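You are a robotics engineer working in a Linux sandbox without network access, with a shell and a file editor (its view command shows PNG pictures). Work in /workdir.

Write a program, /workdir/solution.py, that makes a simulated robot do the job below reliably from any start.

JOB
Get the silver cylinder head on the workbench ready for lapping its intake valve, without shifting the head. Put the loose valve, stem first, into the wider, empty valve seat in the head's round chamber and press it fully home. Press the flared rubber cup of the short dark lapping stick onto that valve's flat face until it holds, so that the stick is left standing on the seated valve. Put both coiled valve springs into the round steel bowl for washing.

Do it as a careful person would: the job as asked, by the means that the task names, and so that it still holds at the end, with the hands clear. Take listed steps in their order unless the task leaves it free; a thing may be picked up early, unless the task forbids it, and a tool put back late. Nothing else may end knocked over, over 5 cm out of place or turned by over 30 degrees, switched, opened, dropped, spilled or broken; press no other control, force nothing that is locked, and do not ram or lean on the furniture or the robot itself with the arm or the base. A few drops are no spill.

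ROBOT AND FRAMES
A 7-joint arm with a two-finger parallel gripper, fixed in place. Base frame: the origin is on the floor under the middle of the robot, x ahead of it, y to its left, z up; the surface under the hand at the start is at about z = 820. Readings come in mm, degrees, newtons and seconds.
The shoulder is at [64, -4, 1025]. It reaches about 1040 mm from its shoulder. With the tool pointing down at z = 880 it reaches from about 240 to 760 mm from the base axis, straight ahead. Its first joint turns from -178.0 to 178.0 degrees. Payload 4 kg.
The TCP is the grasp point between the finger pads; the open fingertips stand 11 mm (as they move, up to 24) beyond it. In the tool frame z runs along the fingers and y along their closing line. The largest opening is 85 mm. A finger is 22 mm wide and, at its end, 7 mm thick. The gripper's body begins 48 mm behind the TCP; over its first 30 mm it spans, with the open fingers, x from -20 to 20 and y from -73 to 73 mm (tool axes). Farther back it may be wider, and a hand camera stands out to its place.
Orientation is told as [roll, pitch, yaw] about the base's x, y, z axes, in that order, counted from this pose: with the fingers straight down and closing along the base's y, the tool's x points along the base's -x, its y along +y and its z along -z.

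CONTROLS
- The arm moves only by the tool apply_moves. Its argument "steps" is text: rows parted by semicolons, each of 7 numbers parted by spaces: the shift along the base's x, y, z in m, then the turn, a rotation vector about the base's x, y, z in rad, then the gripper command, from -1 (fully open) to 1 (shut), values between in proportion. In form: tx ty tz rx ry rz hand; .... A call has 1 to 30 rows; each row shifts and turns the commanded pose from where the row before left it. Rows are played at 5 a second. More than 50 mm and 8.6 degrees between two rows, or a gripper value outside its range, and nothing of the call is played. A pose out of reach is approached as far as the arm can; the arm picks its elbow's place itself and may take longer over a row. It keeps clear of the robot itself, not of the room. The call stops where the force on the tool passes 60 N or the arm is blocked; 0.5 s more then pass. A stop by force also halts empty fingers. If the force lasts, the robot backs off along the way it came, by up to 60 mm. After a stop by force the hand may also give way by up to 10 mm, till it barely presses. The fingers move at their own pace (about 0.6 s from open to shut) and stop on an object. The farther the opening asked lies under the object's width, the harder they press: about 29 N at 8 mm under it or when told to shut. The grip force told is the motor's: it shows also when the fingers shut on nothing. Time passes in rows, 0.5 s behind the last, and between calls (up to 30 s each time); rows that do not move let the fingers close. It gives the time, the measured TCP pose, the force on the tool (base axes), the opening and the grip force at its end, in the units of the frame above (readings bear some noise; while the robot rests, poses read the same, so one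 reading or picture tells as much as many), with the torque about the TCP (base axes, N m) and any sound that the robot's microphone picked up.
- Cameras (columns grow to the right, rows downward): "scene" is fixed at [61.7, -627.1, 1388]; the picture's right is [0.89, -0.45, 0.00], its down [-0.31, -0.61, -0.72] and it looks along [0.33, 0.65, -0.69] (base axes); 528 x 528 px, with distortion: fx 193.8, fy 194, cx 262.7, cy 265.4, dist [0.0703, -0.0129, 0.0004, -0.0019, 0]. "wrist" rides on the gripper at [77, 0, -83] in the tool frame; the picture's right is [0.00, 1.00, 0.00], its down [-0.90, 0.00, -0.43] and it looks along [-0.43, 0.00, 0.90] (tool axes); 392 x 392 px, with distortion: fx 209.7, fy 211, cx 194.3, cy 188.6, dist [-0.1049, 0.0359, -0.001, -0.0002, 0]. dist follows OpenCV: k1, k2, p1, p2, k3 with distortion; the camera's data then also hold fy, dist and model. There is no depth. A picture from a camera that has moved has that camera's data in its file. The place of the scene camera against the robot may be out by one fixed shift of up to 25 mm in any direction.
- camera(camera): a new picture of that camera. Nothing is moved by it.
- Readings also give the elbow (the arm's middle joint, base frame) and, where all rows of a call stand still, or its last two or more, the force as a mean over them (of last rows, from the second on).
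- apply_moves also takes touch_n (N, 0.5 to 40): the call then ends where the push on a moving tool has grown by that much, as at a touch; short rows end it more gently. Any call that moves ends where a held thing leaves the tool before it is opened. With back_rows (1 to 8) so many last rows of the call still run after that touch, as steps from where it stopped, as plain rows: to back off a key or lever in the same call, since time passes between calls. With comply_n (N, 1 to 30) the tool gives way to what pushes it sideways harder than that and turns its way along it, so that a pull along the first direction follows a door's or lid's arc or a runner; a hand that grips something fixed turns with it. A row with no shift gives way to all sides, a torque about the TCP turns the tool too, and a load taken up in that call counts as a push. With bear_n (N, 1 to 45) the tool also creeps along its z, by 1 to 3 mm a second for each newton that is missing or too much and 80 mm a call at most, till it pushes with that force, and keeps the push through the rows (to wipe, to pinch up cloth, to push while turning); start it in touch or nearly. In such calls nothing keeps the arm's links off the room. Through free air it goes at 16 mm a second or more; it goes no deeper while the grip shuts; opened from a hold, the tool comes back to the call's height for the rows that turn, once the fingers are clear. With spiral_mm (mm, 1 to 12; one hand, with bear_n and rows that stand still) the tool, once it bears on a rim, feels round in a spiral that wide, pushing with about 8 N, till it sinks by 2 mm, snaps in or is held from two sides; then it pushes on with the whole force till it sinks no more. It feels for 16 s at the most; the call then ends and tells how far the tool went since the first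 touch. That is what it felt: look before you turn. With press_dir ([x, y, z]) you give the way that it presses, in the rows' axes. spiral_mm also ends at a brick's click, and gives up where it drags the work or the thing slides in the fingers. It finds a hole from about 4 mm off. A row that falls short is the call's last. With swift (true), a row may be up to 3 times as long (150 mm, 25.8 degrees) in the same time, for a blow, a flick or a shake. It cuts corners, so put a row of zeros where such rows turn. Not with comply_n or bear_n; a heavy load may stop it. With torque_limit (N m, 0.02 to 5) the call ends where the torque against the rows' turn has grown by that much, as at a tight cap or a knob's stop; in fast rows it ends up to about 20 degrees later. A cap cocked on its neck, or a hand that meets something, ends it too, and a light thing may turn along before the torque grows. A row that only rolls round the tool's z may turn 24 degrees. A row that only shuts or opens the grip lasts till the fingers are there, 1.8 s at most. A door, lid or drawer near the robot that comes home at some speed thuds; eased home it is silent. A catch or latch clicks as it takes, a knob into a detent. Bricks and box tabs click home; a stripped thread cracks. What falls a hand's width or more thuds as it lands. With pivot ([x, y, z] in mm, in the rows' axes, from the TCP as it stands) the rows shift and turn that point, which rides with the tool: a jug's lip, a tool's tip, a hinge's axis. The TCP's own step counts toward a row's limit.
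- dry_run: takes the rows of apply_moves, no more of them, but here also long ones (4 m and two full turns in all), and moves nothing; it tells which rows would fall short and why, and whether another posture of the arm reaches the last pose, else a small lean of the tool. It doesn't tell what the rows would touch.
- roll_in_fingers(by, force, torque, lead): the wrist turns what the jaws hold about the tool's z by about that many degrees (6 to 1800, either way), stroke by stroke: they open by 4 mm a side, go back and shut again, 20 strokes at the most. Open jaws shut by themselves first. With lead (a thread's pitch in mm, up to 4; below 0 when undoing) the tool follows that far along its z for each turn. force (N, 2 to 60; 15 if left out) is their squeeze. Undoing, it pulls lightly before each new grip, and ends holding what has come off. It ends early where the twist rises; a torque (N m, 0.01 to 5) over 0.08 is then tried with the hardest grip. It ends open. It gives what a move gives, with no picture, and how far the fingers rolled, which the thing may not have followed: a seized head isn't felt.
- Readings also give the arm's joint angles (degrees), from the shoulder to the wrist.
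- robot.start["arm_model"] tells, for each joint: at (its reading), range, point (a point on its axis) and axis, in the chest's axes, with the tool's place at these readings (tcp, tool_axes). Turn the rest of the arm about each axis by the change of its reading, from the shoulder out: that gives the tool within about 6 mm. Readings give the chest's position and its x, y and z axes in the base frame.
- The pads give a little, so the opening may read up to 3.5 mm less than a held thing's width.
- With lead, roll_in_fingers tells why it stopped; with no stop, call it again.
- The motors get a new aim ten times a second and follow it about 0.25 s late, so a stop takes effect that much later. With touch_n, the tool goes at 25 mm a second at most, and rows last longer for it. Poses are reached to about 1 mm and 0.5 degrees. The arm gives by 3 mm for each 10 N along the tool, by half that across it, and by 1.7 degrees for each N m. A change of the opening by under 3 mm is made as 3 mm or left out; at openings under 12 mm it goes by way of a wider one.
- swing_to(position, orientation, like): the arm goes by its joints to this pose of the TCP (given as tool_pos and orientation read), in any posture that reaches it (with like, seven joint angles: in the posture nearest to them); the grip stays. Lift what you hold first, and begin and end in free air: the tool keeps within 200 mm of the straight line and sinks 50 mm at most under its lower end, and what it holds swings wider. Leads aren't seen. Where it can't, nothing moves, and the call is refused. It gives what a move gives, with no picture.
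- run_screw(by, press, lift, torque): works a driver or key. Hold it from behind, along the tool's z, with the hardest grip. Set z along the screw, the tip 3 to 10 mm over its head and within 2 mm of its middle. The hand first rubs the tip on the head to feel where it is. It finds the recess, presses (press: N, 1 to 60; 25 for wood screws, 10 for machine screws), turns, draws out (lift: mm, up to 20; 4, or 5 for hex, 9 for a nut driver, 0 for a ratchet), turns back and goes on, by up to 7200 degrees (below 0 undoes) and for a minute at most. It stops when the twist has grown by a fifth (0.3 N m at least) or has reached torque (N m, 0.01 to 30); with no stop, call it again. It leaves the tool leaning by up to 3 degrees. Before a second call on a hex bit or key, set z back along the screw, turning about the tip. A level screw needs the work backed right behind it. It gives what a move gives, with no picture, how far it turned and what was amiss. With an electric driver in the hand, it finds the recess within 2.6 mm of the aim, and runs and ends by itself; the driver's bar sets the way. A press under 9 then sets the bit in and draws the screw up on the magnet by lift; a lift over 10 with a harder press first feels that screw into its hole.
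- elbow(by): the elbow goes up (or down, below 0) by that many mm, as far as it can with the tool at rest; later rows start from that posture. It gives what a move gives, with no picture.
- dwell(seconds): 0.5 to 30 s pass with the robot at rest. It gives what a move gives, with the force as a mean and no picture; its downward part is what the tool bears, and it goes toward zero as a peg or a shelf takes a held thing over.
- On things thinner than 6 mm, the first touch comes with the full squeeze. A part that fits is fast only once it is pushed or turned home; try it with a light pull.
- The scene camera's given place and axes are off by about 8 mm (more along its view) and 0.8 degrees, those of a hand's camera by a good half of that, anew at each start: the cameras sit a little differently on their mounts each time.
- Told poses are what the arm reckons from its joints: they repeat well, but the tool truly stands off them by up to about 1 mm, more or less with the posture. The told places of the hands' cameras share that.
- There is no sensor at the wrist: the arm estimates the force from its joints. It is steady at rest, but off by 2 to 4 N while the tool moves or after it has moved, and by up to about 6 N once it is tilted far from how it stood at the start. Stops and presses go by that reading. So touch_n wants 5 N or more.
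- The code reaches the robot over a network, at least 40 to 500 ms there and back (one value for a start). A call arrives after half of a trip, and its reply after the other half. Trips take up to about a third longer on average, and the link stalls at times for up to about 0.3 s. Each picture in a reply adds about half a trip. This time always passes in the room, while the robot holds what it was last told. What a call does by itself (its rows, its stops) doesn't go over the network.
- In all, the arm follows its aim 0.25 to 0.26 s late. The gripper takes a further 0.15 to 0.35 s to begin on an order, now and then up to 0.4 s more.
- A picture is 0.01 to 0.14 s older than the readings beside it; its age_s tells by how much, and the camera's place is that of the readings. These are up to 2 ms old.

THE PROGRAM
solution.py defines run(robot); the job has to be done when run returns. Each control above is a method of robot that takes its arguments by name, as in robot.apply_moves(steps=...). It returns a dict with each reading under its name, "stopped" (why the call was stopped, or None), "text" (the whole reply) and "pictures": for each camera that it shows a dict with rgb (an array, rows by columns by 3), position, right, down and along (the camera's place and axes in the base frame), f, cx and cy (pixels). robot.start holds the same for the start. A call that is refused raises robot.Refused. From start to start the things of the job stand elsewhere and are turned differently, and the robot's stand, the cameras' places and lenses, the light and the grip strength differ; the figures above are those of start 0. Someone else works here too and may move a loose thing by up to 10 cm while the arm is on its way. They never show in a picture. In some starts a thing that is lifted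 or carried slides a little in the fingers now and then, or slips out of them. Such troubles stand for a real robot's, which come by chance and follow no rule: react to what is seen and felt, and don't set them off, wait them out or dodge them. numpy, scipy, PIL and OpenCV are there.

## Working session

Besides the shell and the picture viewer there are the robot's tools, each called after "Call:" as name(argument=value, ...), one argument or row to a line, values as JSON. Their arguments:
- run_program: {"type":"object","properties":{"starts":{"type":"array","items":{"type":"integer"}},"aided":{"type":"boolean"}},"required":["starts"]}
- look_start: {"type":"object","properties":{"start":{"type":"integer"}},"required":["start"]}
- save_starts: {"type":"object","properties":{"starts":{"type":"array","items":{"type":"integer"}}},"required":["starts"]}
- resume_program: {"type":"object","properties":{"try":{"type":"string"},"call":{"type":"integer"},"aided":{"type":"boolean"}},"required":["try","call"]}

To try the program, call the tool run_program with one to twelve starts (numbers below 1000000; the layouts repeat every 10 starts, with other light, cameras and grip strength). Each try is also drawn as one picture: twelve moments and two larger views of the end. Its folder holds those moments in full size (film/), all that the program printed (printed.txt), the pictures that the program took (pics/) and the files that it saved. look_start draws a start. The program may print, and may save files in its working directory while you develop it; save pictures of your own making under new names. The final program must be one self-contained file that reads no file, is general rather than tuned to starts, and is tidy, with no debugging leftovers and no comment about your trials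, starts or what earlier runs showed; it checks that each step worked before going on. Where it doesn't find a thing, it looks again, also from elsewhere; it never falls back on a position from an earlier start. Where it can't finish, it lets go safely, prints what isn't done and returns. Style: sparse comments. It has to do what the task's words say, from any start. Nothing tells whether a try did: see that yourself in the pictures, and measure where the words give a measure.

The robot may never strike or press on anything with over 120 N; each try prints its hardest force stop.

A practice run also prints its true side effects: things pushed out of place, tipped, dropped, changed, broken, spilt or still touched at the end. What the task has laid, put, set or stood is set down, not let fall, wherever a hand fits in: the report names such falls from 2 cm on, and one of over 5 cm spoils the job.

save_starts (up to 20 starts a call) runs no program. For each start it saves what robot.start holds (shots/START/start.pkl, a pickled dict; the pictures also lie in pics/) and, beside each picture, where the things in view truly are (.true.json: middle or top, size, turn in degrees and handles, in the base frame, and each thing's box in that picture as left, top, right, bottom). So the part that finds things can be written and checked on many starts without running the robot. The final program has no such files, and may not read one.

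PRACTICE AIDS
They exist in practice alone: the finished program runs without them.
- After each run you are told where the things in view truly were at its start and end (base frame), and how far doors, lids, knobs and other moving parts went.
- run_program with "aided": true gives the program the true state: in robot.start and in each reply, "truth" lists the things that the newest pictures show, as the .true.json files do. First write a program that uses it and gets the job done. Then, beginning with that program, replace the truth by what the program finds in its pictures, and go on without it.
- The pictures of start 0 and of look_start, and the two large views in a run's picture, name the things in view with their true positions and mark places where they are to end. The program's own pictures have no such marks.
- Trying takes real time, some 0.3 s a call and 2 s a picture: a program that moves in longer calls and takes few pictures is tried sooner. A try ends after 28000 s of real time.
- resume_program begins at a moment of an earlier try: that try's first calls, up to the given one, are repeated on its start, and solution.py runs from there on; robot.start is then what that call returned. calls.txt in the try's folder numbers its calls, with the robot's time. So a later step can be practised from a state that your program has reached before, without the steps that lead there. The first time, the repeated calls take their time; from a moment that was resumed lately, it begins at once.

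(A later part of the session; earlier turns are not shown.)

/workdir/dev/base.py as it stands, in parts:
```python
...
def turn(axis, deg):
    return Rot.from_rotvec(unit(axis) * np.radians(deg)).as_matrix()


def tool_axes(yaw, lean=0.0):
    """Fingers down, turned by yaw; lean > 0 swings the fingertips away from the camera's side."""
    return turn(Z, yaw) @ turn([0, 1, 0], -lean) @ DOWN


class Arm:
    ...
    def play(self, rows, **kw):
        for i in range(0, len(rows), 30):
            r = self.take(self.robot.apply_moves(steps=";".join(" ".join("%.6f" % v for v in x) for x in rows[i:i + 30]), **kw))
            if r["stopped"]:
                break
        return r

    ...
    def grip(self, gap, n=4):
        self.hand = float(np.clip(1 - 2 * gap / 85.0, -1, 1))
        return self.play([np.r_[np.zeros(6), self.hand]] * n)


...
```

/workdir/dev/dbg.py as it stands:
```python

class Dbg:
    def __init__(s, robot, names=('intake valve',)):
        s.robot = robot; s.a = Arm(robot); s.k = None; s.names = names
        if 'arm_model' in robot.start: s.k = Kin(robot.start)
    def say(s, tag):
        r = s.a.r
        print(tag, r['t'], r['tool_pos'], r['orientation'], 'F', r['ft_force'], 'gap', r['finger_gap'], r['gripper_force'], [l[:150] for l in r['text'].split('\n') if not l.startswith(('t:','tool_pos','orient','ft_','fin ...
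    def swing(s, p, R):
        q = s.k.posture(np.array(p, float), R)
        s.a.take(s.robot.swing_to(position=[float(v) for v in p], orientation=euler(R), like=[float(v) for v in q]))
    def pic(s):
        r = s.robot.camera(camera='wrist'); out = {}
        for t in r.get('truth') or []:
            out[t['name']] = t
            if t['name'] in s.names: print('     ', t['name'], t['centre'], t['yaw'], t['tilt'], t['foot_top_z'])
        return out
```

View /workdir/tmp/a.png

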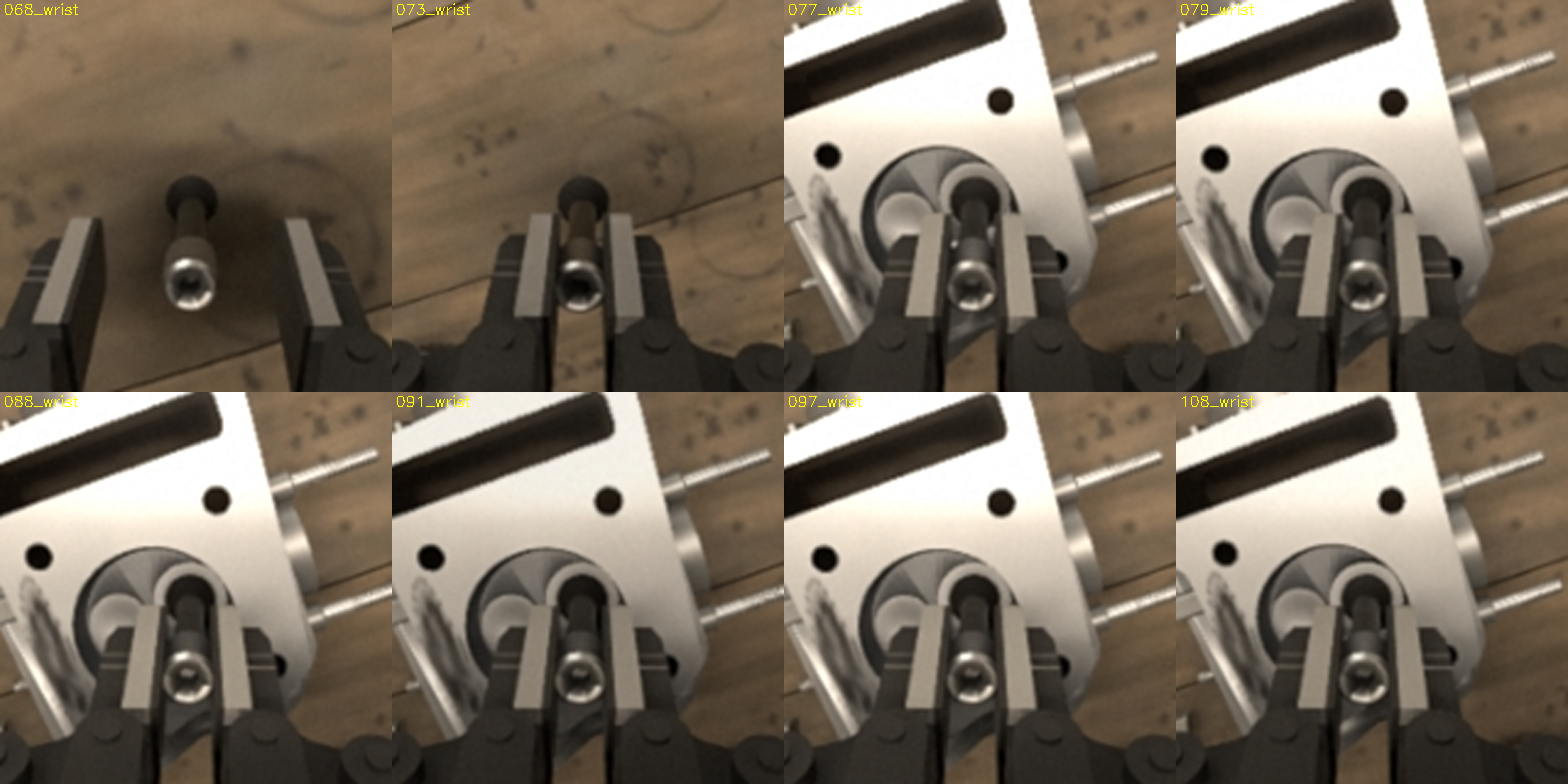

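```bash
cd /workdir
cat > dev/ex6.py <<'EOF'
import json
def run(robot):
    d = Dbg(robot); a = d.a; k = d.k
    T = {}; log = []
    def note(r, tag):
        cur = {}
        for t in r.get('truth') or []:
            cur.setdefault(t['name'], []).append(t)
        for n, ts in cur.items():
            if n == 'valve spring':
                old = T.get(n, [])
                T[n] = ts if len(ts) == 2 or len(old) < 2 else [min(old, key=lambda o: np.linalg.norm(np.subtract(o['centre'], ts[0]['centre']))) and ts[0], max(old, key=lambda o: np.linalg.norm(np.subtract(o['centre'], ts[0]['centre'])))]
            else: T[n] = ts
        log.append(dict(tag=tag, p=a.p.tolist(), gap=a.r['finger_gap'], t=a.r['t'], truth=r.get('truth')))
    def pic(tag):
        r = robot.camera(camera='wrist'); note(r, tag)
        json.dump(log, open('log.json', 'w'))
    def c(n, i=0): return np.array(T[n][i]['centre'])
    def azim(p): return np.degrees(np.arctan2(p[1], p[0] - 60))
    def go(p, R=None, **kw):
        r = a.go(p, R, **kw)
        if 'out of reach' in r['text'] or 'heard' in r['text'] or (r['stopped'] and 'touch_n' not in kw): d.say('!!')
        return r
    def view(target, dist, yaw, lean, tag):
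        R = tool_axes(yaw, lean)
        p = np.array(target) - R @ np.array([-0.431, 0, 0.902]) * dist - R @ np.array([77, 0, -83.0])
        go(p, R); pic(tag)
    def up(z=1030): go([a.p[0], a.p[1], max(a.p[2], z)])
    def row(x, y, z): return np.r_[x / 1000, y / 1000, z / 1000, 0, 0, 0, a.hand]
    note(robot.start, 'start')
    sc = robot.start['pictures']['scene']['position']
    first = True
    for az in (25, 0, -25, -50):
        R = tool_axes(az + 180, -15)
        p = np.array([60, 0, 1200.0]) + 580 * turn(Z, az)[:, 0] - R @ np.array([77, 0, -83.0])
        if np.linalg.norm(p + [0, 0, 200] - sc) < 280: continue
        if first: d.swing(p, R); first = False
        else: go(p, R)
        pic('survey')
    h = c('cylinder head'); hy = T['cylinder head'][0]['yaw']
    guide = h + turn(Z, hy + 180) @ [-11.2, -8.2, 0]; guide[2] = 910
    ch = h + turn(Z, hy + 180) @ [-11.2, 5, 0]; ch[2] = 910
    az = azim(h)
    go([ch[0], ch[1], 1060], tool_axes(az + 180, -20))
    for dist, yaw, lean in ((230, 180, -25), (170, 180, -40), (170, 100, -20), (170, 260, -20), (170, 180, 0)):
        view(ch, dist, az + yaw, lean, 'head')
    up()
    # valve
    yaw = hy + 180 - 20
    v = c('intake valve'); view(v, 260, yaw + 180, -25, 'valve far'); v = c('intake valve')
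    a.grip(45)
    view(v, 190, yaw + 180, -25, 'valve near'); v = c('intake valve')
    u = turn(Z, yaw) @ np.array([np.cos(np.radians(8.4)), 0, -np.sin(np.radians(8.4))])
    rim = v + [0, 0, .4] - 33 * u
    R = tool_axes(yaw + 180, -27); tcp = rim - R[:, 2] * 18.5
    go(tcp - R[:, 2] * 30, R); pic('valve pre'); go(tcp, R, step=10); pic('valve at'); a.grip(0); pic('valve gripped')
    go(a.p + [0, 0, 40], step=20); pic('valve lifted'); up(1060); pic('valve high')
    R2 = tool_axes(az + 60, 54.6)
    def at(z): return np.array([guide[0], guide[1], z]) - R2[:, 2] * 18.5
    d.swing(at(1050), R2); pic('valve swung')
    go(at(995), R2); pic('valve over')
    if a.r['finger_gap'] > 20:
        go(at(965), R2, step=15); pic('valve in port')
        cur = np.zeros(2); e = c('intake valve')[:2] - guide[:2]
        if np.linalg.norm(e) < 6: a.play([row(-e[0], -e[1], 0)])
        go([a.p[0], a.p[1], a.p[2] - 25], touch_n=5, step=3); d.say('floor'); pic('valve floor')
        if a.r['stopped']:
            z0 = a.p[2]
            pts = sorted([(1.2 * (i + j / 2), 1.04 * j) for i in range(-4, 5) for j in range(-4, 5)], key=lambda p: np.hypot(*p))[1:37]
            a.play([row(0, 0, -2)])
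            for n, q in enumerate(pts):
                dx, dy = np.array(q) - cur; cur = np.array(q)
                a.play([row(0, 0, 4), row(0, 0, 0), row(dx, dy, 0), row(0, 0, 0), row(0, 0, -2), row(0, 0, -2), row(0, 0, 0)])
                if a.p[2] < z0 - 1.2: break
            print('pecks', n + 1, cur)
        go([a.p[0], a.p[1], at(925)[2]], touch_n=6, step=3); d.say('in'); pic('valve in guide')
    a.grip(36); go(a.p - a.R[:, 2] * 40); pic('released'); up(1050)
    R3 = tool_axes(az + 180, 0)
    d.swing(guide + [0, 0, 140], R3); a.grip(60)
    view(ch, 170, az + 180, -25, 'seated')
    go(guide + [0, 0, 60], R3); a.grip(0); pic('press pre')
    go(guide + [0, 0, 5], R3, touch_n=6, step=4); d.say('press')
    go(guide + [0, 0, 120], R3); a.grip(40); pic('pressed')
    # stick
    s = c('lapping stick') if 'lapping stick' in T else h + turn(Z, hy + 180) @ [166, -145, -12]
    sa = azim(s); R = tool_axes(sa + 180, -25); o = -R[:, 2] * 12
    view(s, 260, sa + 180, -45, 'stick far'); s = c('lapping stick')
    view(s, 190, sa + 180, -45, 'stick near'); s = c('lapping stick')
    go(s + o + [0, 0, 70], R); pic('stick pre'); s = c('lapping stick')
    go(s + o + [0, 0, 23], R, step=15); pic('stick at'); a.grip(0); pic('stick gripped')
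    go(s + o + [0, 0, 60], R, step=20); pic('stick lifted')
    go(s + o + [0, 0, 135], R); pic('stick high')
    go(guide + o + [0, 0, 78], R); pic('stick over')
    go(guide + o + [0, 0, 56], R); pic('stick low')
    go(guide + o + [0, 0, 38], R, touch_n=8, step=3); d.say('stick'); pic('stick on')
    a.grip(40); go(a.p + [0, 0, 80]); pic('stick left')
    b = c('steel wash bowl')
    done = []
    for i in range(2):
        def near():
            return min((np.array(t['centre']) for t in T['valve spring']), key=lambda p: -np.linalg.norm(p - c('steel wash bowl')))
        s = near(); sa = azim(s)
        R = tool_axes(hy + 180 + 110 + (0 if abs((hy + 290 - sa) % 360 - 180) < 90 else 180), -10); o = -R[:, 2] * 12
        up(1050); go([s[0], s[1], 1050] + o * 8, tool_axes(sa + 180, -25))
        view(s, 260, sa + 180, -45, 'spring far'); s = near()
        view(s, 190, sa + 180, -25, 'spring near'); s = near()
        go(s + o + [0, 0, 45], R); pic('spring pre'); s = near()
        go(s + o + [0, 0, 8], R, step=15); pic('spring at'); a.grip(0); d.say('spring'); pic('spring gripped')
        go(s + o + [0, 0, 90], R, step=25); pic('spring lifted')
        b = c('steel wash bowl') + R[:, 0] * [1, 1, 0] * (22 if i else -22)
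        go(b + o + [0, 0, 80], R, step=30); pic('spring over')
        b = c('steel wash bowl') + R[:, 0] * [1, 1, 0] * (22 if i else -22)
        go(b + o + [0, 0, 15], R, step=20); go(b + o + [0, 0, -10], R, touch_n=5, step=3); d.say('set'); pic('spring set')
        a.grip(36); go(a.p + [0, 0, 90]); pic('spring left')
    up(1050); view(c('steel wash bowl'), 260, azim(b) + 180, -10, 'end')
    last = {}
    for e in log:
        for t in e['truth'] or []:
            if t['name'] in ('intake valve', 'lapping stick', 'steel wash bowl', 'cylinder head', 'steel valve tray'):
                key = (t['centre'], t['tilt'])
                if t['name'] in last and np.abs(np.subtract(last[t['name']][0], key[0])).max() > 1.5 and t['name'].split()[-1] not in e['tag']: print('moved', e['tag'], t['name'], last[t['name']], key)
                last[t['name']] = key
EOF
cat dev/base.py dev/dbg.py dev/ex6.py > solution.py
```

```text
(no output)
```

Call:
run_program(
  starts=[0,3],
  aided=true,
)

```text
start 0: the program ran to its end; ended at 181 s after 136 calls; force stops 0; side effects: none; picture: runs/016_start0/film.png
truly, at the start (base frame, mm): intake valve middle [571.0, -403.0, 827.0], turned 105.0 degrees; valve spring middle [390.0, -620.0, 840.0], turned 90.0 degrees; steel wash bowl middle [309.0, -171.0, 850.0], turned -26.0 degrees; valve spring middle [378.0, -585.0, 840.0], turned 130.0 degrees; exhaust valve middle [523.0, -217.0, 867.0], turned -180.0 degrees; cylinder head middle [534.0, -235.0, 865.0], turned -180.0 degrees; wire brush middle [492.0, 9.0, 828.0], turned 70.0 degrees; oil can middle [280.0, 50.0, 913.0], turned -110.0 degrees; valve paste tube middle [620.0, -80.0, 829.0], turned 115.0 degrees; tube cap middle [628.0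, -109.0, 830.0], turned 115.0 degrees
truly, at the end (base frame, mm): valve spring middle [302.0, -151.0, 842.0], turned 87.0 degrees; steel wash bowl middle [309.0, -171.0, 850.0], turned -26.0 degrees; valve spring middle [316.0, -192.0, 842.0], turned 130.0 degrees; lapping stick middle [523.0, -243.0, 935.0], turned 90.0 degrees; oil can middle [280.0, 50.0, 913.0], turned -110.0 degrees; cylinder head middle [534.0, -235.0, 865.0], turned -180.0 degrees; wire brush middle [492.0, 9.0, 828.0], turned 70.0 degrees; tube cap middle [628.0, -109.0, 830.0], turned 115.0 degrees; valve paste tube middle [620.0, -80.0, 829.0], turned 115.0 degrees; spring retainer middle [390.0, -500.0, 826.0], turned 90.0 degrees; spring retainer middle [420.0, -530.0, 826.0], turned 90.0 degrees; steel valve tray middle [400.0, -560.0, 842.0], turned 96.0 degrees
floor 63.8 [510.2, -253.1, 955.9] [0.5, -54.7, 33.2] F [-0.2, -0.3, 1.4] gap 24.4 28.8 ["stopped in row 9: the force on the tool changed by as much as was asked; the commanded pose now lies on the row's line, as far along as the tool got"]
pecks 4 [-0.6  -1.04]
in 75.5 [509.4, -253.7, 936.3] [0.5, -54.7, 33.2] F [0.0, 0.0, 0.5] gap 24.4 28.4 []
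press 96.7 [523.6, -243.3, 925.0] [-0.3, 0.0, 153.6] F [-1.3, -0.1, 0.9] gap 0.0 18.2 ["stopped in row 14: the force on the tool changed by as much as was asked; the commanded pose now lies on the row's line, as far along as the tool got"]
!! 118.8 [518.5, -240.9, 969.2] [0.0, 25.1, 149.4] F [-0.8, 0.2, 1.3] gap 12.3 28.9 ['heard: snap', "stopped in row 6: the force on the tool changed by as much as was asked; the commanded pose now lies on the row's line, as far along as the tool got"]
stick 118.8 [518.5, -240.9, 969.2] [0.0, 25.1, 149.4] F [-0.8, 0.2, 1.3] gap 12.3 28.9 ['heard: snap', "stopped in row 6: the force on the tool changed by as much as was asked; the commanded pose now lies on the row's line, as far along as the tool got"]
spring 137.0 [389.3, -618.1, 859.8] [-0.1, 10.2, 109.8] F [-0.2, 1.1, -0.2] gap 20.0 28.9 ['mean force: [-0.27, 1.18, -0.19]']
set 146.3 [301.2, -149.1, 873.7] [-0.2, 9.8, 109.7] F [-0.8, -0.5, 0.8] gap 20.0 29.1 ["stopped in row 3: the force on the tool changed by as much as was asked; the commanded pose now lies on the row's line, as far along as the tool got"]
spring 163.7 [377.0, -583.4, 860.6] [-0.2, 10.0, 110.3] F [-0.7, 0.3, 0.1] gap 20.0 28.5 ['mean force: [-0.7, 0.29, 0.05]']
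set 173.4 [316.0, -190.0, 861.9] [0.0, 10.0, 109.7] F [1.0, 0.2, 0.6] gap 20.0 28.6 ["stopped in row 7: the force on the tool changed by as much as was asked; the commanded pose now lies on the row's line, as far along as the tool got"]
moved released intake valve ([522.0, -244.0, 892.0], 3) ([523.0, -243.0, 867.0], 0)

start 3: the program ran to its end; ended at 168 s after 137 calls; force stops 0; side effects: none; picture: runs/016_start3/film.png
truly, at the start (base frame, mm): intake valve middle [724.0, 225.0, 827.0], turned 150.0 degrees; valve spring middle [750.0, -57.0, 840.0], turned 135.0 degrees; steel wash bowl middle [441.0, 149.0, 850.0], turned -130.0 degrees; valve spring middle [716.0, -40.0, 840.0], turned 175.0 degrees; oil can middle [198.0, 340.0, 913.0], turned -65.0 degrees; cylinder head middle [579.0, 317.0, 865.0], turned -135.0 degrees
truly, at the end (base frame, mm): intake valve middle [577.0, 304.0, 867.0], turned 79.0 degrees; valve spring middle [458.0, 144.0, 842.0], turned 134.0 degrees; steel wash bowl middle [438.0, 153.0, 850.0], turned -129.0 degrees; valve spring middle [719.0, -39.0, 840.0], turned 176.0 degrees; lapping stick middle [577.0, 304.0, 935.0], turned 134.0 degrees; exhaust valve middle [559.0, 322.0, 867.0], turned -135.0 degrees; cylinder head middle [579.0, 317.0, 865.0], turned -135.0 degrees; spring retainer middle [666.0, 29.0, 826.0], turned 136.0 degrees; oil can middle [198.0, 340.0, 913.0], turned -65.0 degrees; spring retainer middle [709.0, 30.0, 826.0], turned 136.0 degrees; steel valve tray middle [716.0, -5.0, 842.0], turned 142.0 degrees; wire brush middle [377.0, 460.0, 828.0], turned 115.0 degrees; valve paste tube middle [531.0, 488.0, 829.0], turned 160.0 degrees
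truly, parts that move: left workbench drawer slides from 0 (shut) to 320 (open) mm: 0 at the start, 0 to 0 on the way, 0 at the end
floor 60.4 [576.7, 287.5, 957.0] [-0.4, -54.4, 91.7] F [0.9, 0.0, 2.2] gap 24.4 37.9 ["stopped in row 9: the force on the tool changed by as much as was asked; the commanded pose now lies on the row's line, as far along as the tool got"]
pecks 5 [0.6  1.04]
in 73.0 [577.7, 288.6, 935.9] [-0.3, -54.3, 91.6] F [0.4, -3.2, 0.7] gap 24.4 38.3 []
press 91.4 [576.9, 303.5, 925.4] [-0.1, 0.1, -148.6] F [-0.2, -2.7, 1.6] gap 0.0 29.0 ["stopped in row 14: the force on the tool changed by as much as was asked; the commanded pose now lies on the row's line, as far along as the tool got"]
!! 110.5 [572.8, 301.3, 969.1] [-0.1, 25.4, -155.8] F [1.1, -2.0, 2.6] gap 12.0 37.8 ['heard: snap', "stopped in row 6: the force on the tool changed by as much as was asked; the commanded pose now lies on the row's line, as far along as the tool got"]
stick 110.5 [572.8, 301.3, 969.1] [-0.1, 25.4, -155.8] F [1.1, -2.0, 2.6] gap 12.0 37.8 ['heard: snap', "stopped in row 6: the force on the tool changed by as much as was asked; the commanded pose now lies on the row's line, as far along as the tool got"]
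spring 130.5 [766.9, -9.4, 861.8] [0.3, 10.1, 155.0] F [0.3, -2.6, 5.6] gap 30.0 23.1 ['mean force: [0.24, -2.58, 5.79]']
set 139.0 [418.8, 159.6, 851.4] [0.3, 10.1, 155.4] F [-0.8, -3.6, 0.5] gap 30.0 22.7 []
spring 153.9 [766.6, -5.8, 859.0] [0.1, 10.1, 155.4] F [0.2, -3.8, 3.6] gap 19.9 37.9 ['mean force: [0.17, -3.93, 3.44]']
set 162.1 [455.6, 145.3, 860.5] [0.0, 9.9, 154.9] F [0.2, -2.1, 3.0] gap 19.9 37.6 ["stopped in row 8: the force on the tool changed by as much as was asked; the commanded pose now lies on the row's line, as far along as the tool got"]
moved released intake valve ([577.0, 304.0, 891.0], 1) ([577.0, 304.0, 867.0], 0)
moved spring left steel wash bowl ([441.0, 149.0, 850.0], 0) ([438.0, 153.0, 850.0], 0)
moved spring at steel valve tray ([714.0, -7.0, 842.0], 0) ([716.0, -5.0, 842.0], 0)
```

```bash
cd /workdir; cat > dev/logview.py <<'EOF'
import json,sys,glob
d=sys.argv[1]; names=sys.argv[2:]
L=json.load(open(d+'/log.json')); fs=sorted(glob.glob(d+'/pics/*wrist.png'))
last=None
for e,f in zip(L,fs):
    s=[(t['centre'],t['tilt']) for t in e['truth'] or [] if t['name'] in names]
    if s!=last: print(f[-13:-10],e['tag'],e['t'],[round(v) for v in e['p']],e['gap'],s)
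    last=s
EOF
ls runs/016_start3; python3 dev/logview.py runs/016_start3 'valve spring' | cut -c1-170 | head -40
```

```text
calls.txt
film
film.png
log.json
pics
printed.txt
solution.py
000 start 0.0 [343, 155, 1192] 85.3 [([750.0, -57.0, 840.0], 0), ([716.0, -40.0, 840.0], 0)]
116 spring pre 121.9 [748, -57, 897] 40.3 [([769.0, -11.0, 840.0], 0), ([716.0, -40.0, 840.0], 0)]
118 spring at 124.2 [768, -8, 863] 44.3 [([768.0, -8.0, 842.0], 9), ([716.0, -40.0, 840.0], 0)]
121 spring gripped 130.5 [767, -9, 862] 30.0 [([769.0, -7.0, 841.0], 3), ([716.0, -40.0, 840.0], 0)]
123 spring lifted 131.9 [767, -11, 939] 30.0 [([769.0, -7.0, 840.0], 0), ([716.0, -40.0, 840.0], 0)]
143 spring at 151.9 [766, -6, 858] 36.3 [([770.0, -5.0, 840.0], 0), ([719.0, -39.0, 840.0], 0)]
145 spring gripped 153.9 [767, -6, 859] 19.9 [([769.0, -7.0, 841.0], 0), ([719.0, -39.0, 840.0], 0)]
147 spring lifted 155.4 [767, -7, 941] 19.9 [([769.0, -8.0, 923.0], 0), ([719.0, -39.0, 840.0], 0)]
150 spring over 158.5 [456, 146, 943] 19.9 [([459.0, 144.0, 925.0], 0), ([719.0, -39.0, 840.0], 0)]
153 spring set 162.1 [456, 145, 860] 19.9 [([458.0, 144.0, 842.0], 0), ([719.0, -39.0, 840.0], 0)]
```

```bash
cd /workdir
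cat > dev/tags.py <<'EOF'
import json,sys,glob,cv2,numpy as np
out,cols,size=sys.argv[1],int(sys.argv[2]),int(sys.argv[3]); tags=sys.argv[4].split(',')
ims=[]
for d in sys.argv[5:]:
    L=json.load(open(d+'/log.json')); fs=sorted(glob.glob(d+'/pics/*wrist.png'))
    for e,f in zip(L,fs):
        if e['tag'] in tags:
            i=cv2.resize(cv2.imread(f),(size,size),interpolation=cv2.INTER_CUBIC); cv2.putText(i,d.split('/')[-1]+' '+f[-13:-10]+' '+e['tag'],(3,14),0,0.45,(0,255,255),1); ims.append(i)
while len(ims)%cols: ims.append(np.zeros_like(ims[0]))
cv2.imwrite(out,np.vstack([np.hstack(ims[i:i+cols]) for i in range(0,len(ims),cols)]))
EOF
python3 dev/tags.py tmp/a.png 4 392 'survey,valve swung,valve over,stick far,stick pre,spring pre' runs/016_start0 | head; python3 dev/tags.py tmp/b.png 4 392 'survey,spring pre' runs/016_start3
```

```text
(no output)
```

View /workdir/tmp/a.png

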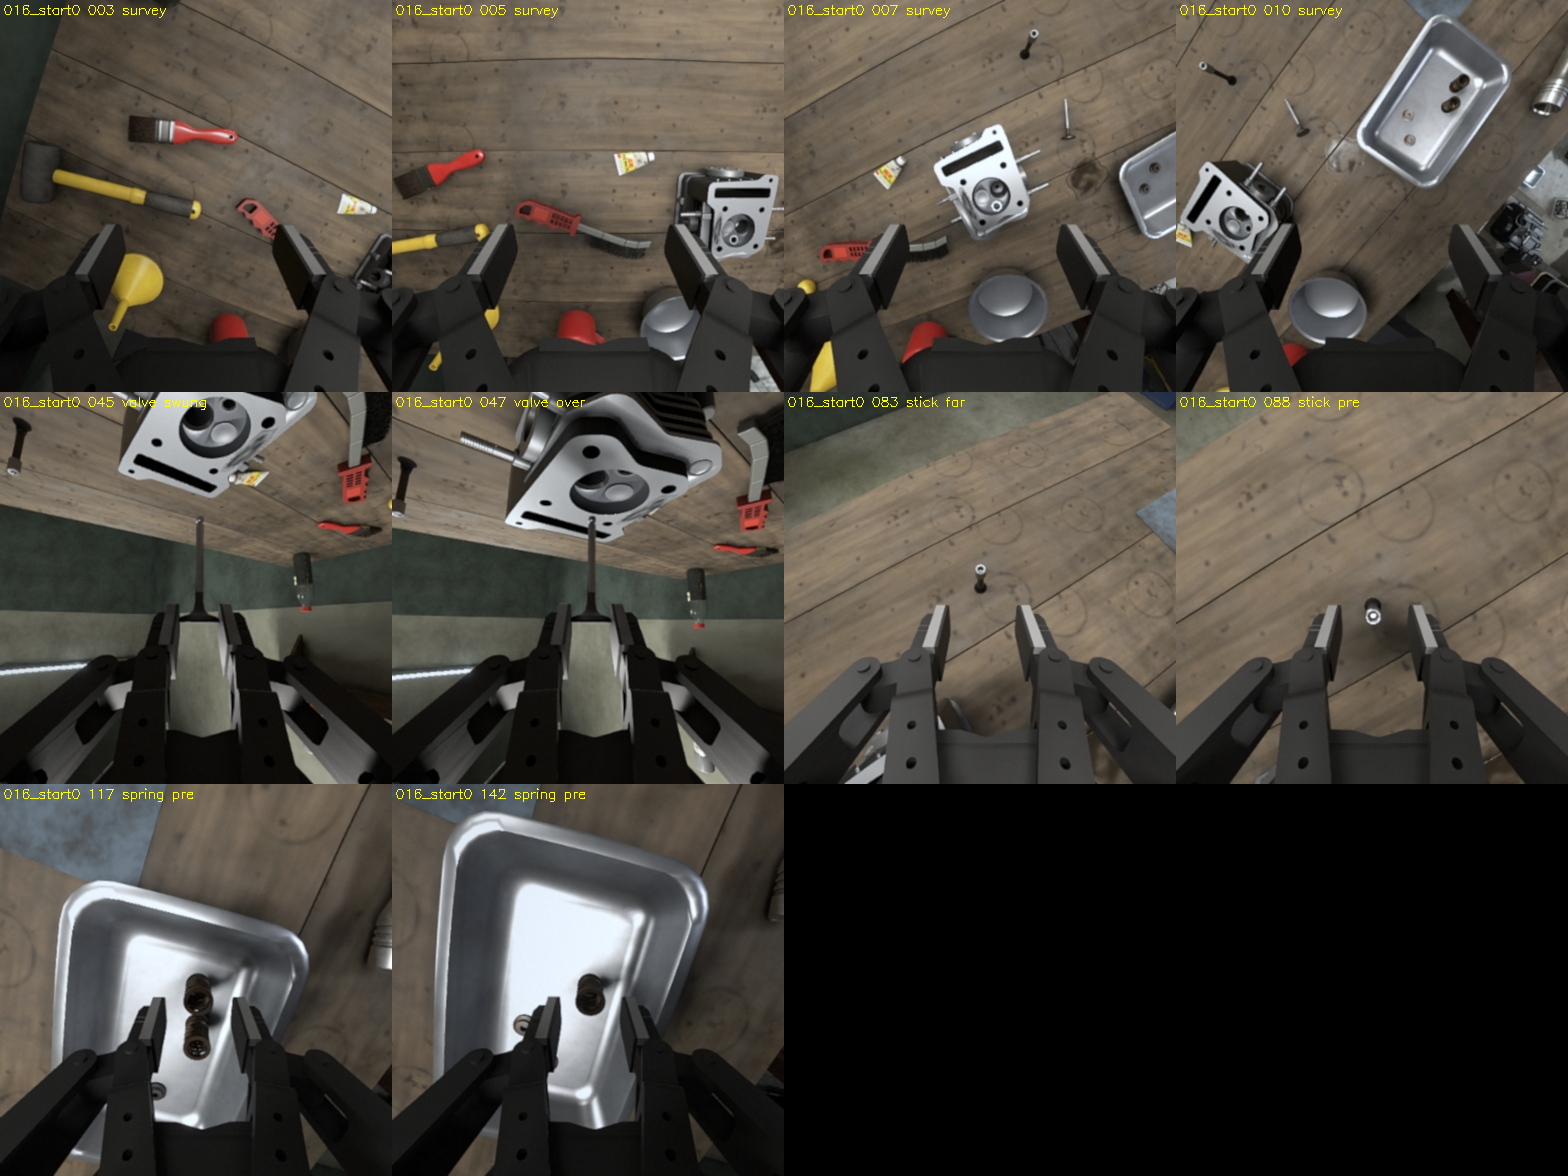

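```bash
cd /workdir; python3 - <<'EOF'
s=open('dev/ex6.py').read()
s=s.replace("""        go(s + o + [0, 0, 45], R); pic('spring pre'); s = near()
""","""        go(s + o + [0, 0, 55], R); pic('spring pre'); s2 = near()
        if np.linalg.norm(s2 - s) > 5:
            print('spring moved', s, s2); s = s2; go(s + o + [0, 0, 55], R); pic('spring pre')
""")
s=s.replace("""    go(tcp - R[:, 2] * 30, R); pic('valve pre'); go""","""    go(tcp - R[:, 2] * 30, R); pic('valve pre')
    if np.linalg.norm(c('intake valve') - v) > 5:
        print('valve moved', v, T['intake valve']); tcp = tcp + c('intake valve') - v; go(tcp + [0, 0, 70], R); pic('valve pre')
    go""")
s=s.replace("""pic('stick pre'); s = c('lapping stick')
""","""pic('stick pre'); s2 = c('lapping stick')
    if np.linalg.norm(s2 - s) > 5:
        print('stick moved', s, s2); s = s2; go(s + o + [0, 0, 70], R); pic('stick pre')
""")
s=s.replace("""        r = a.go(p, R, **kw)
        if 'out of reach' in r['text'] or 'heard' in r['text'] or (r['stopped'] and 'touch_n' not in kw): d.say('!!')""","""        r = a.go(p, R, **kw)
        if 'out of reach' in r['text'] or 'heard' in r['text'] or (r['stopped'] and ('touch_n' not in kw or 'changed' not in r['text'])): d.say('!!')""")
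for t in ("d.say('floor'); ","d.say('in'); ","; d.say('press')","d.say('stick'); ","d.say('spring'); ","d.say('set'); "): s=s.replace(t,"")
open('dev/ex6.py','w').write(s)
EOF
cat dev/base.py dev/dbg.py dev/ex6.py > solution.py
```

```text
(no output)
```

Call:
run_program(
  starts=[21,22,24,25,26,27,29,33],
  aided=true,
)

```text
start 21: the program ran to its end; ended at 177 s after 131 calls; force stops 0; side effects: none; picture: runs/017_start21/film.png
truly, at the start (base frame, mm): intake valve middle [688.0, 190.0, 827.0], turned 150.0 degrees; valve spring middle [714.0, -92.0, 840.0], turned 135.0 degrees; steel wash bowl middle [393.0, 21.0, 850.0], turned 74.0 degrees; valve spring middle [681.0, -76.0, 840.0], turned 175.0 degrees; oil can middle [163.0, 304.0, 913.0], turned -65.0 degrees; wire brush middle [341.0, 424.0, 828.0], turned 115.0 degrees; exhaust valve middle [524.0, 287.0, 867.0], turned -135.0 degrees; funnel middle [28.0, 467.0, 882.0], turned 135.0 degrees; cylinder head middle [544.0, 282.0, 865.0], turned -135.0 degrees
truly, at the end (base frame, mm): valve spring middle [374.0, 30.0, 842.0], turned 134.0 degrees; steel wash bowl middle [393.0, 21.0, 850.0], turned 74.0 degrees; valve spring middle [413.0, 11.0, 842.0], turned 176.0 degrees; spring retainer middle [629.0, -7.0, 826.0], turned 135.0 degrees; lapping stick middle [542.0, 268.0, 935.0], turned 134.0 degrees; spring retainer middle [672.0, -7.0, 826.0], turned 135.0 degrees; cylinder head middle [544.0, 282.0, 865.0], turned -135.0 degrees; steel valve tray middle [679.0, -42.0, 842.0], turned 141.0 degrees; oil can middle [163.0, 304.0, 913.0], turned -65.0 degrees
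!! 115.3 [537.3, 265.9, 969.4] [0.1, 25.1, -157.1] F [1.2, 0.2, 3.5] gap 11.9 27.9 ['heard: snap', "stopped in row 5: the force on the tool changed by as much as was asked; the commanded pose now lies on the row's line, as far along as the tool got"]
moved released intake valve ([542.0, 269.0, 891.0], 2) ([542.0, 268.0, 867.0], 0)

start 22: the program ran to its end; ended at 180 s after 131 calls; force stops 0; side effects: none; picture: runs/017_start22/film.png
truly, at the start (base frame, mm): intake valve middle [688.0, 190.0, 827.0], turned 150.0 degrees; valve spring middle [714.0, -92.0, 840.0], turned 135.0 degrees; steel wash bowl middle [395.0, 109.0, 850.0], turned -70.0 degrees; valve spring middle [681.0, -76.0, 840.0], turned 175.0 degrees; exhaust valve middle [524.0, 287.0, 867.0], turned -135.0 degrees; cylinder head middle [544.0, 282.0, 865.0], turned -135.0 degrees; oil can middle [163.0, 304.0, 913.0], turned -65.0 degrees
truly, at the end (base frame, mm): intake valve middle [542.0, 268.0, 867.0], turned 85.0 degrees; valve spring middle [376.0, 119.0, 842.0], turned 132.0 degrees; steel wash bowl middle [395.0, 109.0, 850.0], turned -70.0 degrees; valve spring middle [414.0, 101.0, 842.0], turned 177.0 degrees; lapping stick middle [542.0, 269.0, 935.0], turned 134.0 degrees; exhaust valve middle [524.0, 287.0, 867.0], turned -135.0 degrees; cylinder head middle [544.0, 282.0, 865.0], turned -135.0 degrees; spring retainer middle [629.0, -7.0, 826.0], turned 135.0 degrees; oil can middle [163.0, 304.0, 913.0], turned -65.0 degrees; spring retainer middle [672.0, -7.0, 826.0], turned 135.0 degrees; steel valve tray middle [679.0, -42.0, 842.0], turned 141.0 degrees; wire brush middle [341.0, 424.0, 828.0], turned 115.0 degrees; valve paste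 tube middle [495.0, 452.0, 829.0], turned 160.0 degrees
truly, parts that move: left workbench drawer slides from 0 (shut) to 320 (open) mm: 0 at the start, 0 to 0 on the way, 0 at the end
!! 114.5 [537.8, 266.4, 968.6] [0.0, 24.8, -157.5] F [-0.6, -1.8, 0.5] gap 12.0 24.8 ['heard: snap', "stopped in row 5: the force on the tool changed by as much as was asked; the commanded pose now lies on the row's line, as far along as the tool got"]
moved released intake valve ([542.0, 269.0, 893.0], 1) ([542.0, 268.0, 867.0], 1)

start 24: the program ran to its end; ended at 161 s after 140 calls; force stops 0; side effects: none; picture: runs/017_start24/film.png
truly, at the start (base frame, mm): intake valve middle [571.0, -353.0, 827.0], turned 105.0 degrees; valve spring middle [390.0, -570.0, 840.0], turned 90.0 degrees; steel wash bowl middle [318.0, -165.0, 850.0], turned 111.0 degrees; valve spring middle [378.0, -535.0, 840.0], turned 130.0 degrees; spring retainer middle [390.0, -450.0, 826.0], turned 90.0 degrees; steel valve tray middle [400.0, -510.0, 842.0], turned 96.0 degrees; spring retainer middle [420.0, -480.0, 826.0], turned 90.0 degrees
truly, at the end (base frame, mm): intake valve middle [523.0, -193.0, 867.0], turned 45.0 degrees; valve spring middle [311.0, -144.0, 842.0], turned 89.0 degrees; steel wash bowl middle [318.0, -165.0, 850.0], turned 111.0 degrees; valve spring middle [325.0, -182.0, 842.0], turned 132.0 degrees; lapping stick middle [523.0, -193.0, 935.0], turned 75.0 degrees; exhaust valve middle [523.0, -167.0, 867.0], turned -180.0 degrees; cylinder head middle [534.0, -185.0, 865.0], turned -180.0 degrees; oil can middle [280.0, 100.0, 913.0], turned -110.0 degrees; spring retainer middle [390.0, -450.0, 826.0], turned 90.0 degrees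; wire brush middle [492.0, 59.0, 828.0], turned 70.0 degrees; spring retainer middle [420.0, -480.0, 826.0], turned 90.0 degrees; valve paste tube middle [620.0, -30.0, 829.0], turned 115.0 degrees; steel valve tray middle [400.0, -510.0, 842.0], turned 96.0 degrees
truly, parts that move: left workbench drawer slides from 0 (shut) to 320 (open) mm: 0 at the start, 0 to 0 on the way, 0 at the end
pecks 8 [-1.8  -1.04]
!! 106.8 [519.0, -191.4, 969.1] [-0.2, 25.1, 152.7] F [-0.6, 0.6, 1.4] gap 12.0 23.9 ['heard: snap', "stopped in row 6: the force on the tool changed by as much as was asked; the commanded pose now lies on the row's line, as far along as the tool got"]
moved released intake valve ([521.0, -195.0, 894.0], 5) ([523.0, -193.0, 868.0], 0)

start 25: the program ran to its end; ended at 181 s after 137 calls; force stops 0; side effects: none; picture: runs/017_start25/film.png
truly, at the start (base frame, mm): intake valve middle [571.0, -353.0, 827.0], turned 105.0 degrees; intake valve guide top [523.0, -193.0, 834.0], turned -180.0 degrees; valve spring middle [390.0, -570.0, 840.0], turned 90.0 degrees; steel wash bowl middle [279.0, -233.0, 850.0], turned -128.0 degrees; valve spring middle [378.0, -535.0, 840.0], turned 130.0 degrees; spring retainer middle [390.0, -450.0, 826.0], turned 90.0 degrees; steel valve tray middle [400.0, -510.0, 842.0], turned 96.0 degrees; torch middle [270.0, -720.0, 842.0], turned 105.0 degrees; spring retainer middle [420.0, -480.0, 826.0], turned 90.0 degrees
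truly, at the end (base frame, mm): valve spring middle [272.0, -212.0, 842.0], turned 86.0 degrees; steel wash bowl middle [279.0, -233.0, 850.0], turned -128.0 degrees; valve spring middle [287.0, -255.0, 842.0], turned 132.0 degrees; lapping stick middle [523.0, -193.0, 935.0], turned 90.0 degrees; cylinder head middle [534.0, -185.0, 865.0], turned -180.0 degrees; spring retainer middle [390.0, -450.0, 826.0], turned 90.0 degrees; spring retainer middle [420.0, -480.0, 826.0], turned 90.0 degrees; steel valve tray middle [400.0, -510.0, 842.0], turned 96.0 degrees; oil can middle [280.0, 100.0, 913.0], turned -110.0 degrees; wire brush middle [492.0, 59.0, 828.0], turned 70.0 degrees; valve paste tube middle [620.0, -30.0, 829.0], turned 115.0 degrees
pecks 5 [0.6  1.04]
!! 119.2 [518.7, -191.0, 968.8] [0.0, 25.2, 152.7] F [0.0, -0.9, 2.2] gap 12.4 26.4 ['heard: snap', "stopped in row 7: the force on the tool changed by as much as was asked; the commanded pose now lies on the row's line, as far along as the tool got"]
moved released intake valve ([524.0, -193.0, 892.0], 1) ([523.0, -193.0, 867.0], 0)

start 26: the program ran to its end; ended at 187 s after 138 calls; force stops 0; side effects: none; picture: runs/017_start26/film.png
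truly, at the start (base frame, mm): intake valve middle [571.0, -353.0, 827.0], turned 105.0 degrees; valve spring middle [390.0, -570.0, 840.0], turned 90.0 degrees; steel wash bowl middle [332.0, -169.0, 850.0], turned -172.0 degrees; valve spring middle [378.0, -535.0, 840.0], turned 130.0 degrees; exhaust valve middle [523.0, -168.0, 867.0], turned -180.0 degrees; cylinder head middle [534.0, -185.0, 865.0], turned 180.0 degrees; oil can middle [280.0, 100.0, 913.0], turned -110.0 degrees
truly, at the end (base frame, mm): intake valve middle [523.0, -193.0, 867.0], turned 28.0 degrees; valve spring middle [325.0, -149.0, 842.0], turned 89.0 degrees; steel wash bowl middle [332.0, -169.0, 850.0], turned -173.0 degrees; valve spring middle [339.0, -187.0, 842.0], turned 132.0 degrees; lapping stick middle [523.0, -194.0, 935.0], turned 72.0 degrees; exhaust valve middle [523.0, -168.0, 867.0], turned 180.0 degrees; cylinder head middle [534.0, -185.0, 865.0], turned -180.0 degrees; oil can middle [280.0, 100.0, 913.0], turned -110.0 degrees; spring retainer middle [390.0, -450.0, 826.0], turned 90.0 degrees; wire brush middle [492.0, 59.0, 828.0], turned 70.0 degrees; valve paste tube middle [620.0, -31.0, 829.0], turned 115.0 degrees; spring retainer middle [420.0, -480.0, 826.0], turned 90.0 degrees; steel valve tray middle [400.0, -510.0, 842.0], turned 96.0 degrees
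pecks 4 [-0.6  -1.04]
!! 121.9 [519.1, -191.1, 969.1] [-0.1, 24.9, 152.6] F [-0.4, -0.7, 1.3] gap 12.0 26.8 ['heard: snap', "stopped in row 6: the force on the tool changed by as much as was asked; the commanded pose now lies on the row's line, as far along as the tool got"]
spring moved [ 378. -535.  840.] [ 430. -544.  840.]
moved released intake valve ([522.0, -194.0, 890.0], 3) ([523.0, -193.0, 867.0], 0)

start 27: the program ran to its end; ended at 156 s after 131 calls; force stops 0; side effects: bench lapping stick tipped; picture: runs/017_start27/film.png
truly, at the start (base frame, mm): intake valve middle [571.0, -403.0, 827.0], turned 105.0 degrees; valve spring middle [390.0, -620.0, 840.0], turned 90.0 degrees; steel wash bowl middle [284.0, -297.0, 850.0], turned 35.0 degrees; valve spring middle [378.0, -585.0, 840.0], turned 130.0 degrees; oil can middle [280.0, 50.0, 913.0], turned -110.0 degrees; exhaust valve middle [523.0, -217.0, 867.0], turned -180.0 degrees; cylinder head middle [534.0, -235.0, 865.0], turned -180.0 degrees; wire brush middle [492.0, 9.0, 828.0], turned 70.0 degrees; valve paste tube middle [620.0, -80.0, 829.0], turned 115.0 degrees; tube cap middle [628.0, -109.0, 830.0], turned 115.0 degrees
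truly, at the end (base frame, mm): intake valve middle [523.0, -243.0, 867.0], turned 22.0 degrees; valve spring middle [277.0, -276.0, 842.0], turned 88.0 degrees; steel wash bowl middle [284.0, -297.0, 850.0], turned 35.0 degrees; valve spring middle [292.0, -318.0, 842.0], turned 132.0 degrees; exhaust valve middle [523.0, -217.0, 867.0], turned -180.0 degrees; spring retainer middle [390.0, -500.0, 826.0], turned 90.0 degrees; cylinder head middle [534.0, -235.0, 865.0], turned -180.0 degrees; spring retainer middle [420.0, -530.0, 826.0], turned 90.0 degrees; steel valve tray middle [400.0, -560.0, 842.0], turned 96.0 degrees; lapping stick middle [530.0, -448.0, 828.0], turned 44.0 degrees; oil can middle [280.0, 50.0, 913.0], turned -110.0 degrees; wire brush middle [492.0, 9.0, 828.0], turned 70.0 degrees
!! 98.8 [563.0, -275.8, 998.6] [0.0, 25.4, 149.4] F [0.7, 1.5, 2.3] gap 0.0 28.2 ['heard: thud', 'stopped in row 4: the held thing left the tool; the commanded pose is now the measured one']
moved released intake valve ([522.0, -244.0, 890.0], 2) ([523.0, -243.0, 868.0], 0)

start 29: the program ran to its end; ended at 212 s after 161 calls; force stops 0; side effects: none; picture: runs/017_start29/film.png
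truly, at the start (base frame, mm): intake valve middle [688.0, 190.0, 827.0], turned 150.0 degrees; valve spring middle [714.0, -92.0, 840.0], turned 135.0 degrees; steel wash bowl middle [298.0, 114.0, 850.0], turned -72.0 degrees; valve spring middle [681.0, -76.0, 840.0], turned 175.0 degrees; oil can middle [163.0, 304.0, 913.0], turned -65.0 degrees; exhaust valve middle [524.0, 287.0, 867.0], turned -135.0 degrees; cylinder head middle [544.0, 282.0, 865.0], turned -135.0 degrees; wire brush middle [341.0, 424.0, 828.0], turned 115.0 degrees
truly, at the end (base frame, mm): valve spring middle [278.0, 124.0, 842.0], turned 134.0 degrees; steel wash bowl middle [298.0, 114.0, 850.0], turned -72.0 degrees; valve spring middle [317.0, 106.0, 842.0], turned -180.0 degrees; oil can middle [163.0, 304.0, 913.0], turned -65.0 degrees; lapping stick middle [542.0, 268.0, 935.0], turned 132.0 degrees; cylinder head middle [544.0, 282.0, 865.0], turned -135.0 degrees; wire brush middle [341.0, 424.0, 828.0], turned 115.0 degrees; spring retainer middle [629.0, -7.0, 826.0], turned 135.0 degrees; valve paste tube middle [495.0, 452.0, 829.0], turned 160.0 degrees; spring retainer middle [672.0, -7.0, 826.0], turned 135.0 degrees; steel valve tray middle [679.0, -42.0, 842.0], turned 141.0 degrees
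pecks 29 [-0.6  -3.12]
!! 155.9 [537.6, 266.3, 969.4] [-0.2, 25.0, -157.2] F [-1.2, 0.4, 1.7] gap 12.0 36.1 ['heard: snap', "stopped in row 6: the force on the tool changed by as much as was asked; the commanded pose now lies on the row's line, as far along as the tool got"]
moved released intake valve ([542.0, 266.0, 896.0], 6) ([542.0, 268.0, 867.0], 0)

start 33: the program ran to its end; ended at 256 s after 168 calls; force stops 0; side effects: none; picture: runs/017_start33/film.png
truly, at the start (base frame, mm): intake valve middle [724.0, 225.0, 827.0], turned 150.0 degrees; valve spring middle [750.0, -57.0, 840.0], turned 135.0 degrees; steel wash bowl middle [441.0, 149.0, 850.0], turned -130.0 degrees; valve spring middle [716.0, -40.0, 840.0], turned 175.0 degrees; oil can middle [198.0, 340.0, 913.0], turned -65.0 degrees; exhaust valve middle [559.0, 322.0, 867.0], turned -135.0 degrees; cylinder head middle [579.0, 317.0, 865.0], turned -135.0 degrees; wire brush middle [377.0, 460.0, 828.0], turned 115.0 degrees; valve paste tube middle [531.0, 488.0, 829.0], turned 160.0 degrees; funnel middle [64.0, 502.0, 882.0], turned 135.0 degrees
truly, at the end (base frame, mm): intake valve middle [583.0, 334.0, 912.0], turned 136.0 degrees; valve spring middle [421.0, 159.0, 842.0], turned 134.0 degrees; steel wash bowl middle [441.0, 149.0, 850.0], turned -130.0 degrees; valve spring middle [460.0, 140.0, 842.0], turned 177.0 degrees; lapping stick middle [576.0, 303.0, 911.0], turned 127.0 degrees; exhaust valve middle [559.0, 322.0, 867.0], turned -135.0 degrees; cylinder head middle [579.0, 317.0, 865.0], turned -135.0 degrees; spring retainer middle [665.0, 28.0, 826.0], turned 135.0 degrees; oil can middle [198.0, 340.0, 913.0], turned -65.0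 degrees; spring retainer middle [707.0, 28.0, 826.0], turned 135.0 degrees; steel valve tray middle [714.0, -7.0, 842.0], turned 141.0 degrees; wire brush middle [377.0, 460.0, 828.0], turned 115.0 degrees; valve paste tube middle [531.0, 488.0, 829.0], turned 160.0 degrees
truly, parts that move: left workbench drawer slides from 0 (shut) to 320 (open) mm: 0 at the start, 0 to 0 on the way, 0 at the end
pecks 36 [ 1.8  -3.12]
moved released intake valve ([579.0, 298.0, 912.0], 5) ([584.0, 334.0, 912.0], 90)
```

```bash
cd /workdir
for s in 24 29 33; do echo $s; python3 dev/logview.py runs/017_start$s 'intake valve' | cut -c1-120 | sed -n 2,12p; done; python3 dev/logview.py runs/017_start27 'lapping stick' | cut -c1-120 | grep stick
```

```text
24
036 valve gripped 37.5 [532, -338, 848] 24.5 [([571.0, -353.0, 827.0], 81)]
039 valve lifted 38.5 [532, -338, 889] 24.5 [([571.0, -352.0, 868.0], 81)]
041 valve high 40.0 [532, -339, 1060] 24.5 [([571.0, -353.0, 1040.0], 81)]
044 valve swung 47.4 [511, -203, 1061] 24.5 [([525.0, -192.0, 1016.0], 7)]
046 valve over 48.4 [511, -202, 1006] 24.5 [([525.0, -191.0, 961.0], 8)]
048 valve in port 49.6 [512, -203, 976] 24.5 [([526.0, -192.0, 931.0], 8)]
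052 valve floor 52.9 [508, -204, 956] 24.5 [([522.0, -193.0, 912.0], 7)]
066 valve in guide 71.3 [508, -205, 939] 24.5 [([521.0, -195.0, 894.0], 5)]
069 released 74.3 [480, -225, 959] 36.5 [([523.0, -193.0, 868.0], 0)]
084 pressed 92.3 [522, -193, 1030] 40.0 [([523.0, -193.0, 867.0], 0)]
29
037 valve gripped 43.5 [651, 172, 849] 24.3 [([689.0, 189.0, 827.0], 81)]
040 valve lifted 44.6 [650, 173, 889] 24.3 [([688.0, 190.0, 867.0], 81)]
042 valve high 46.1 [650, 172, 1060] 24.3 [([688.0, 189.0, 1037.0], 78)]
045 valve swung 52.9 [542, 253, 1060] 24.3 [([542.0, 273.0, 1016.0], 6)]
047 valve over 54.0 [542, 252, 1006] 24.3 [([542.0, 272.0, 962.0], 6)]
049 valve in port 55.3 [542, 254, 976] 24.3 [([542.0, 273.0, 932.0], 6)]
053 valve floor 58.7 [542, 249, 956] 24.3 [([542.0, 269.0, 912.0], 6)]
095 valve in guide 119.1 [542, 247, 940] 24.3 [([542.0, 266.0, 896.0], 6)]
098 released 121.8 [542, 214, 965] 36.3 [([542.0, 268.0, 867.0], 0)]
134 stick on 155.9 [538, 266, 969] 12.0 [([542.0, 269.0, 867.0], 0)]
138 stick left 158.8 [538, 267, 1049] 40.5 [([542.0, 268.0, 867.0], 0)]
33
038 valve gripped 49.8 [686, 208, 846] 24.4 [([724.0, 225.0, 827.0], 81)]
041 valve lifted 51.3 [686, 208, 886] 24.4 [([724.0, 225.0, 867.0], 81)]
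043 valve high 53.2 [686, 208, 1060] 24.4 [([724.0, 225.0, 1042.0], 82)]
046 valve swung 60.7 [577, 288, 1062] 24.4 [([576.0, 300.0, 1018.0], 1)]
048 valve over 62.1 [577, 288, 1005] 24.4 [([576.0, 301.0, 961.0], 2)]
050 valve in port 63.5 [578, 288, 976] 24.4 [([576.0, 301.0, 932.0], 1)]
054 valve floor 67.6 [578, 291, 956] 24.4 [([578.0, 303.0, 912.0], 2)]
104 valve in guide 146.8 [580, 288, 955] 24.4 [([579.0, 298.0, 912.0], 5)]
108 released 150.0 [581, 255, 978] 36.1 [([584.0, 334.0, 912.0], 90)]
122 pressed 172.1 [576, 303, 1030] 40.0 [([583.0, 334.0, 912.0], 90)]
087 stick lifted 96.2 [696, -377, 924] 12.4 [([700.0, -380.0, 891.0], 0)]
090 stick high 97.3 [695, -377, 998] 12.4 [([699.0, -380.0, 965.0], 0)]
092 stick over 98.8 [563, -276, 999] 0.0 [([582.0, -376.0, 828.0], 92)]
094 stick low 100.0 [518, -240, 977] 0.0 [([536.0, -443.0, 828.0], 92)]
097 stick on 102.1 [518, -241, 959] 0.0 [([530.0, -448.0, 828.0], 92)]
```

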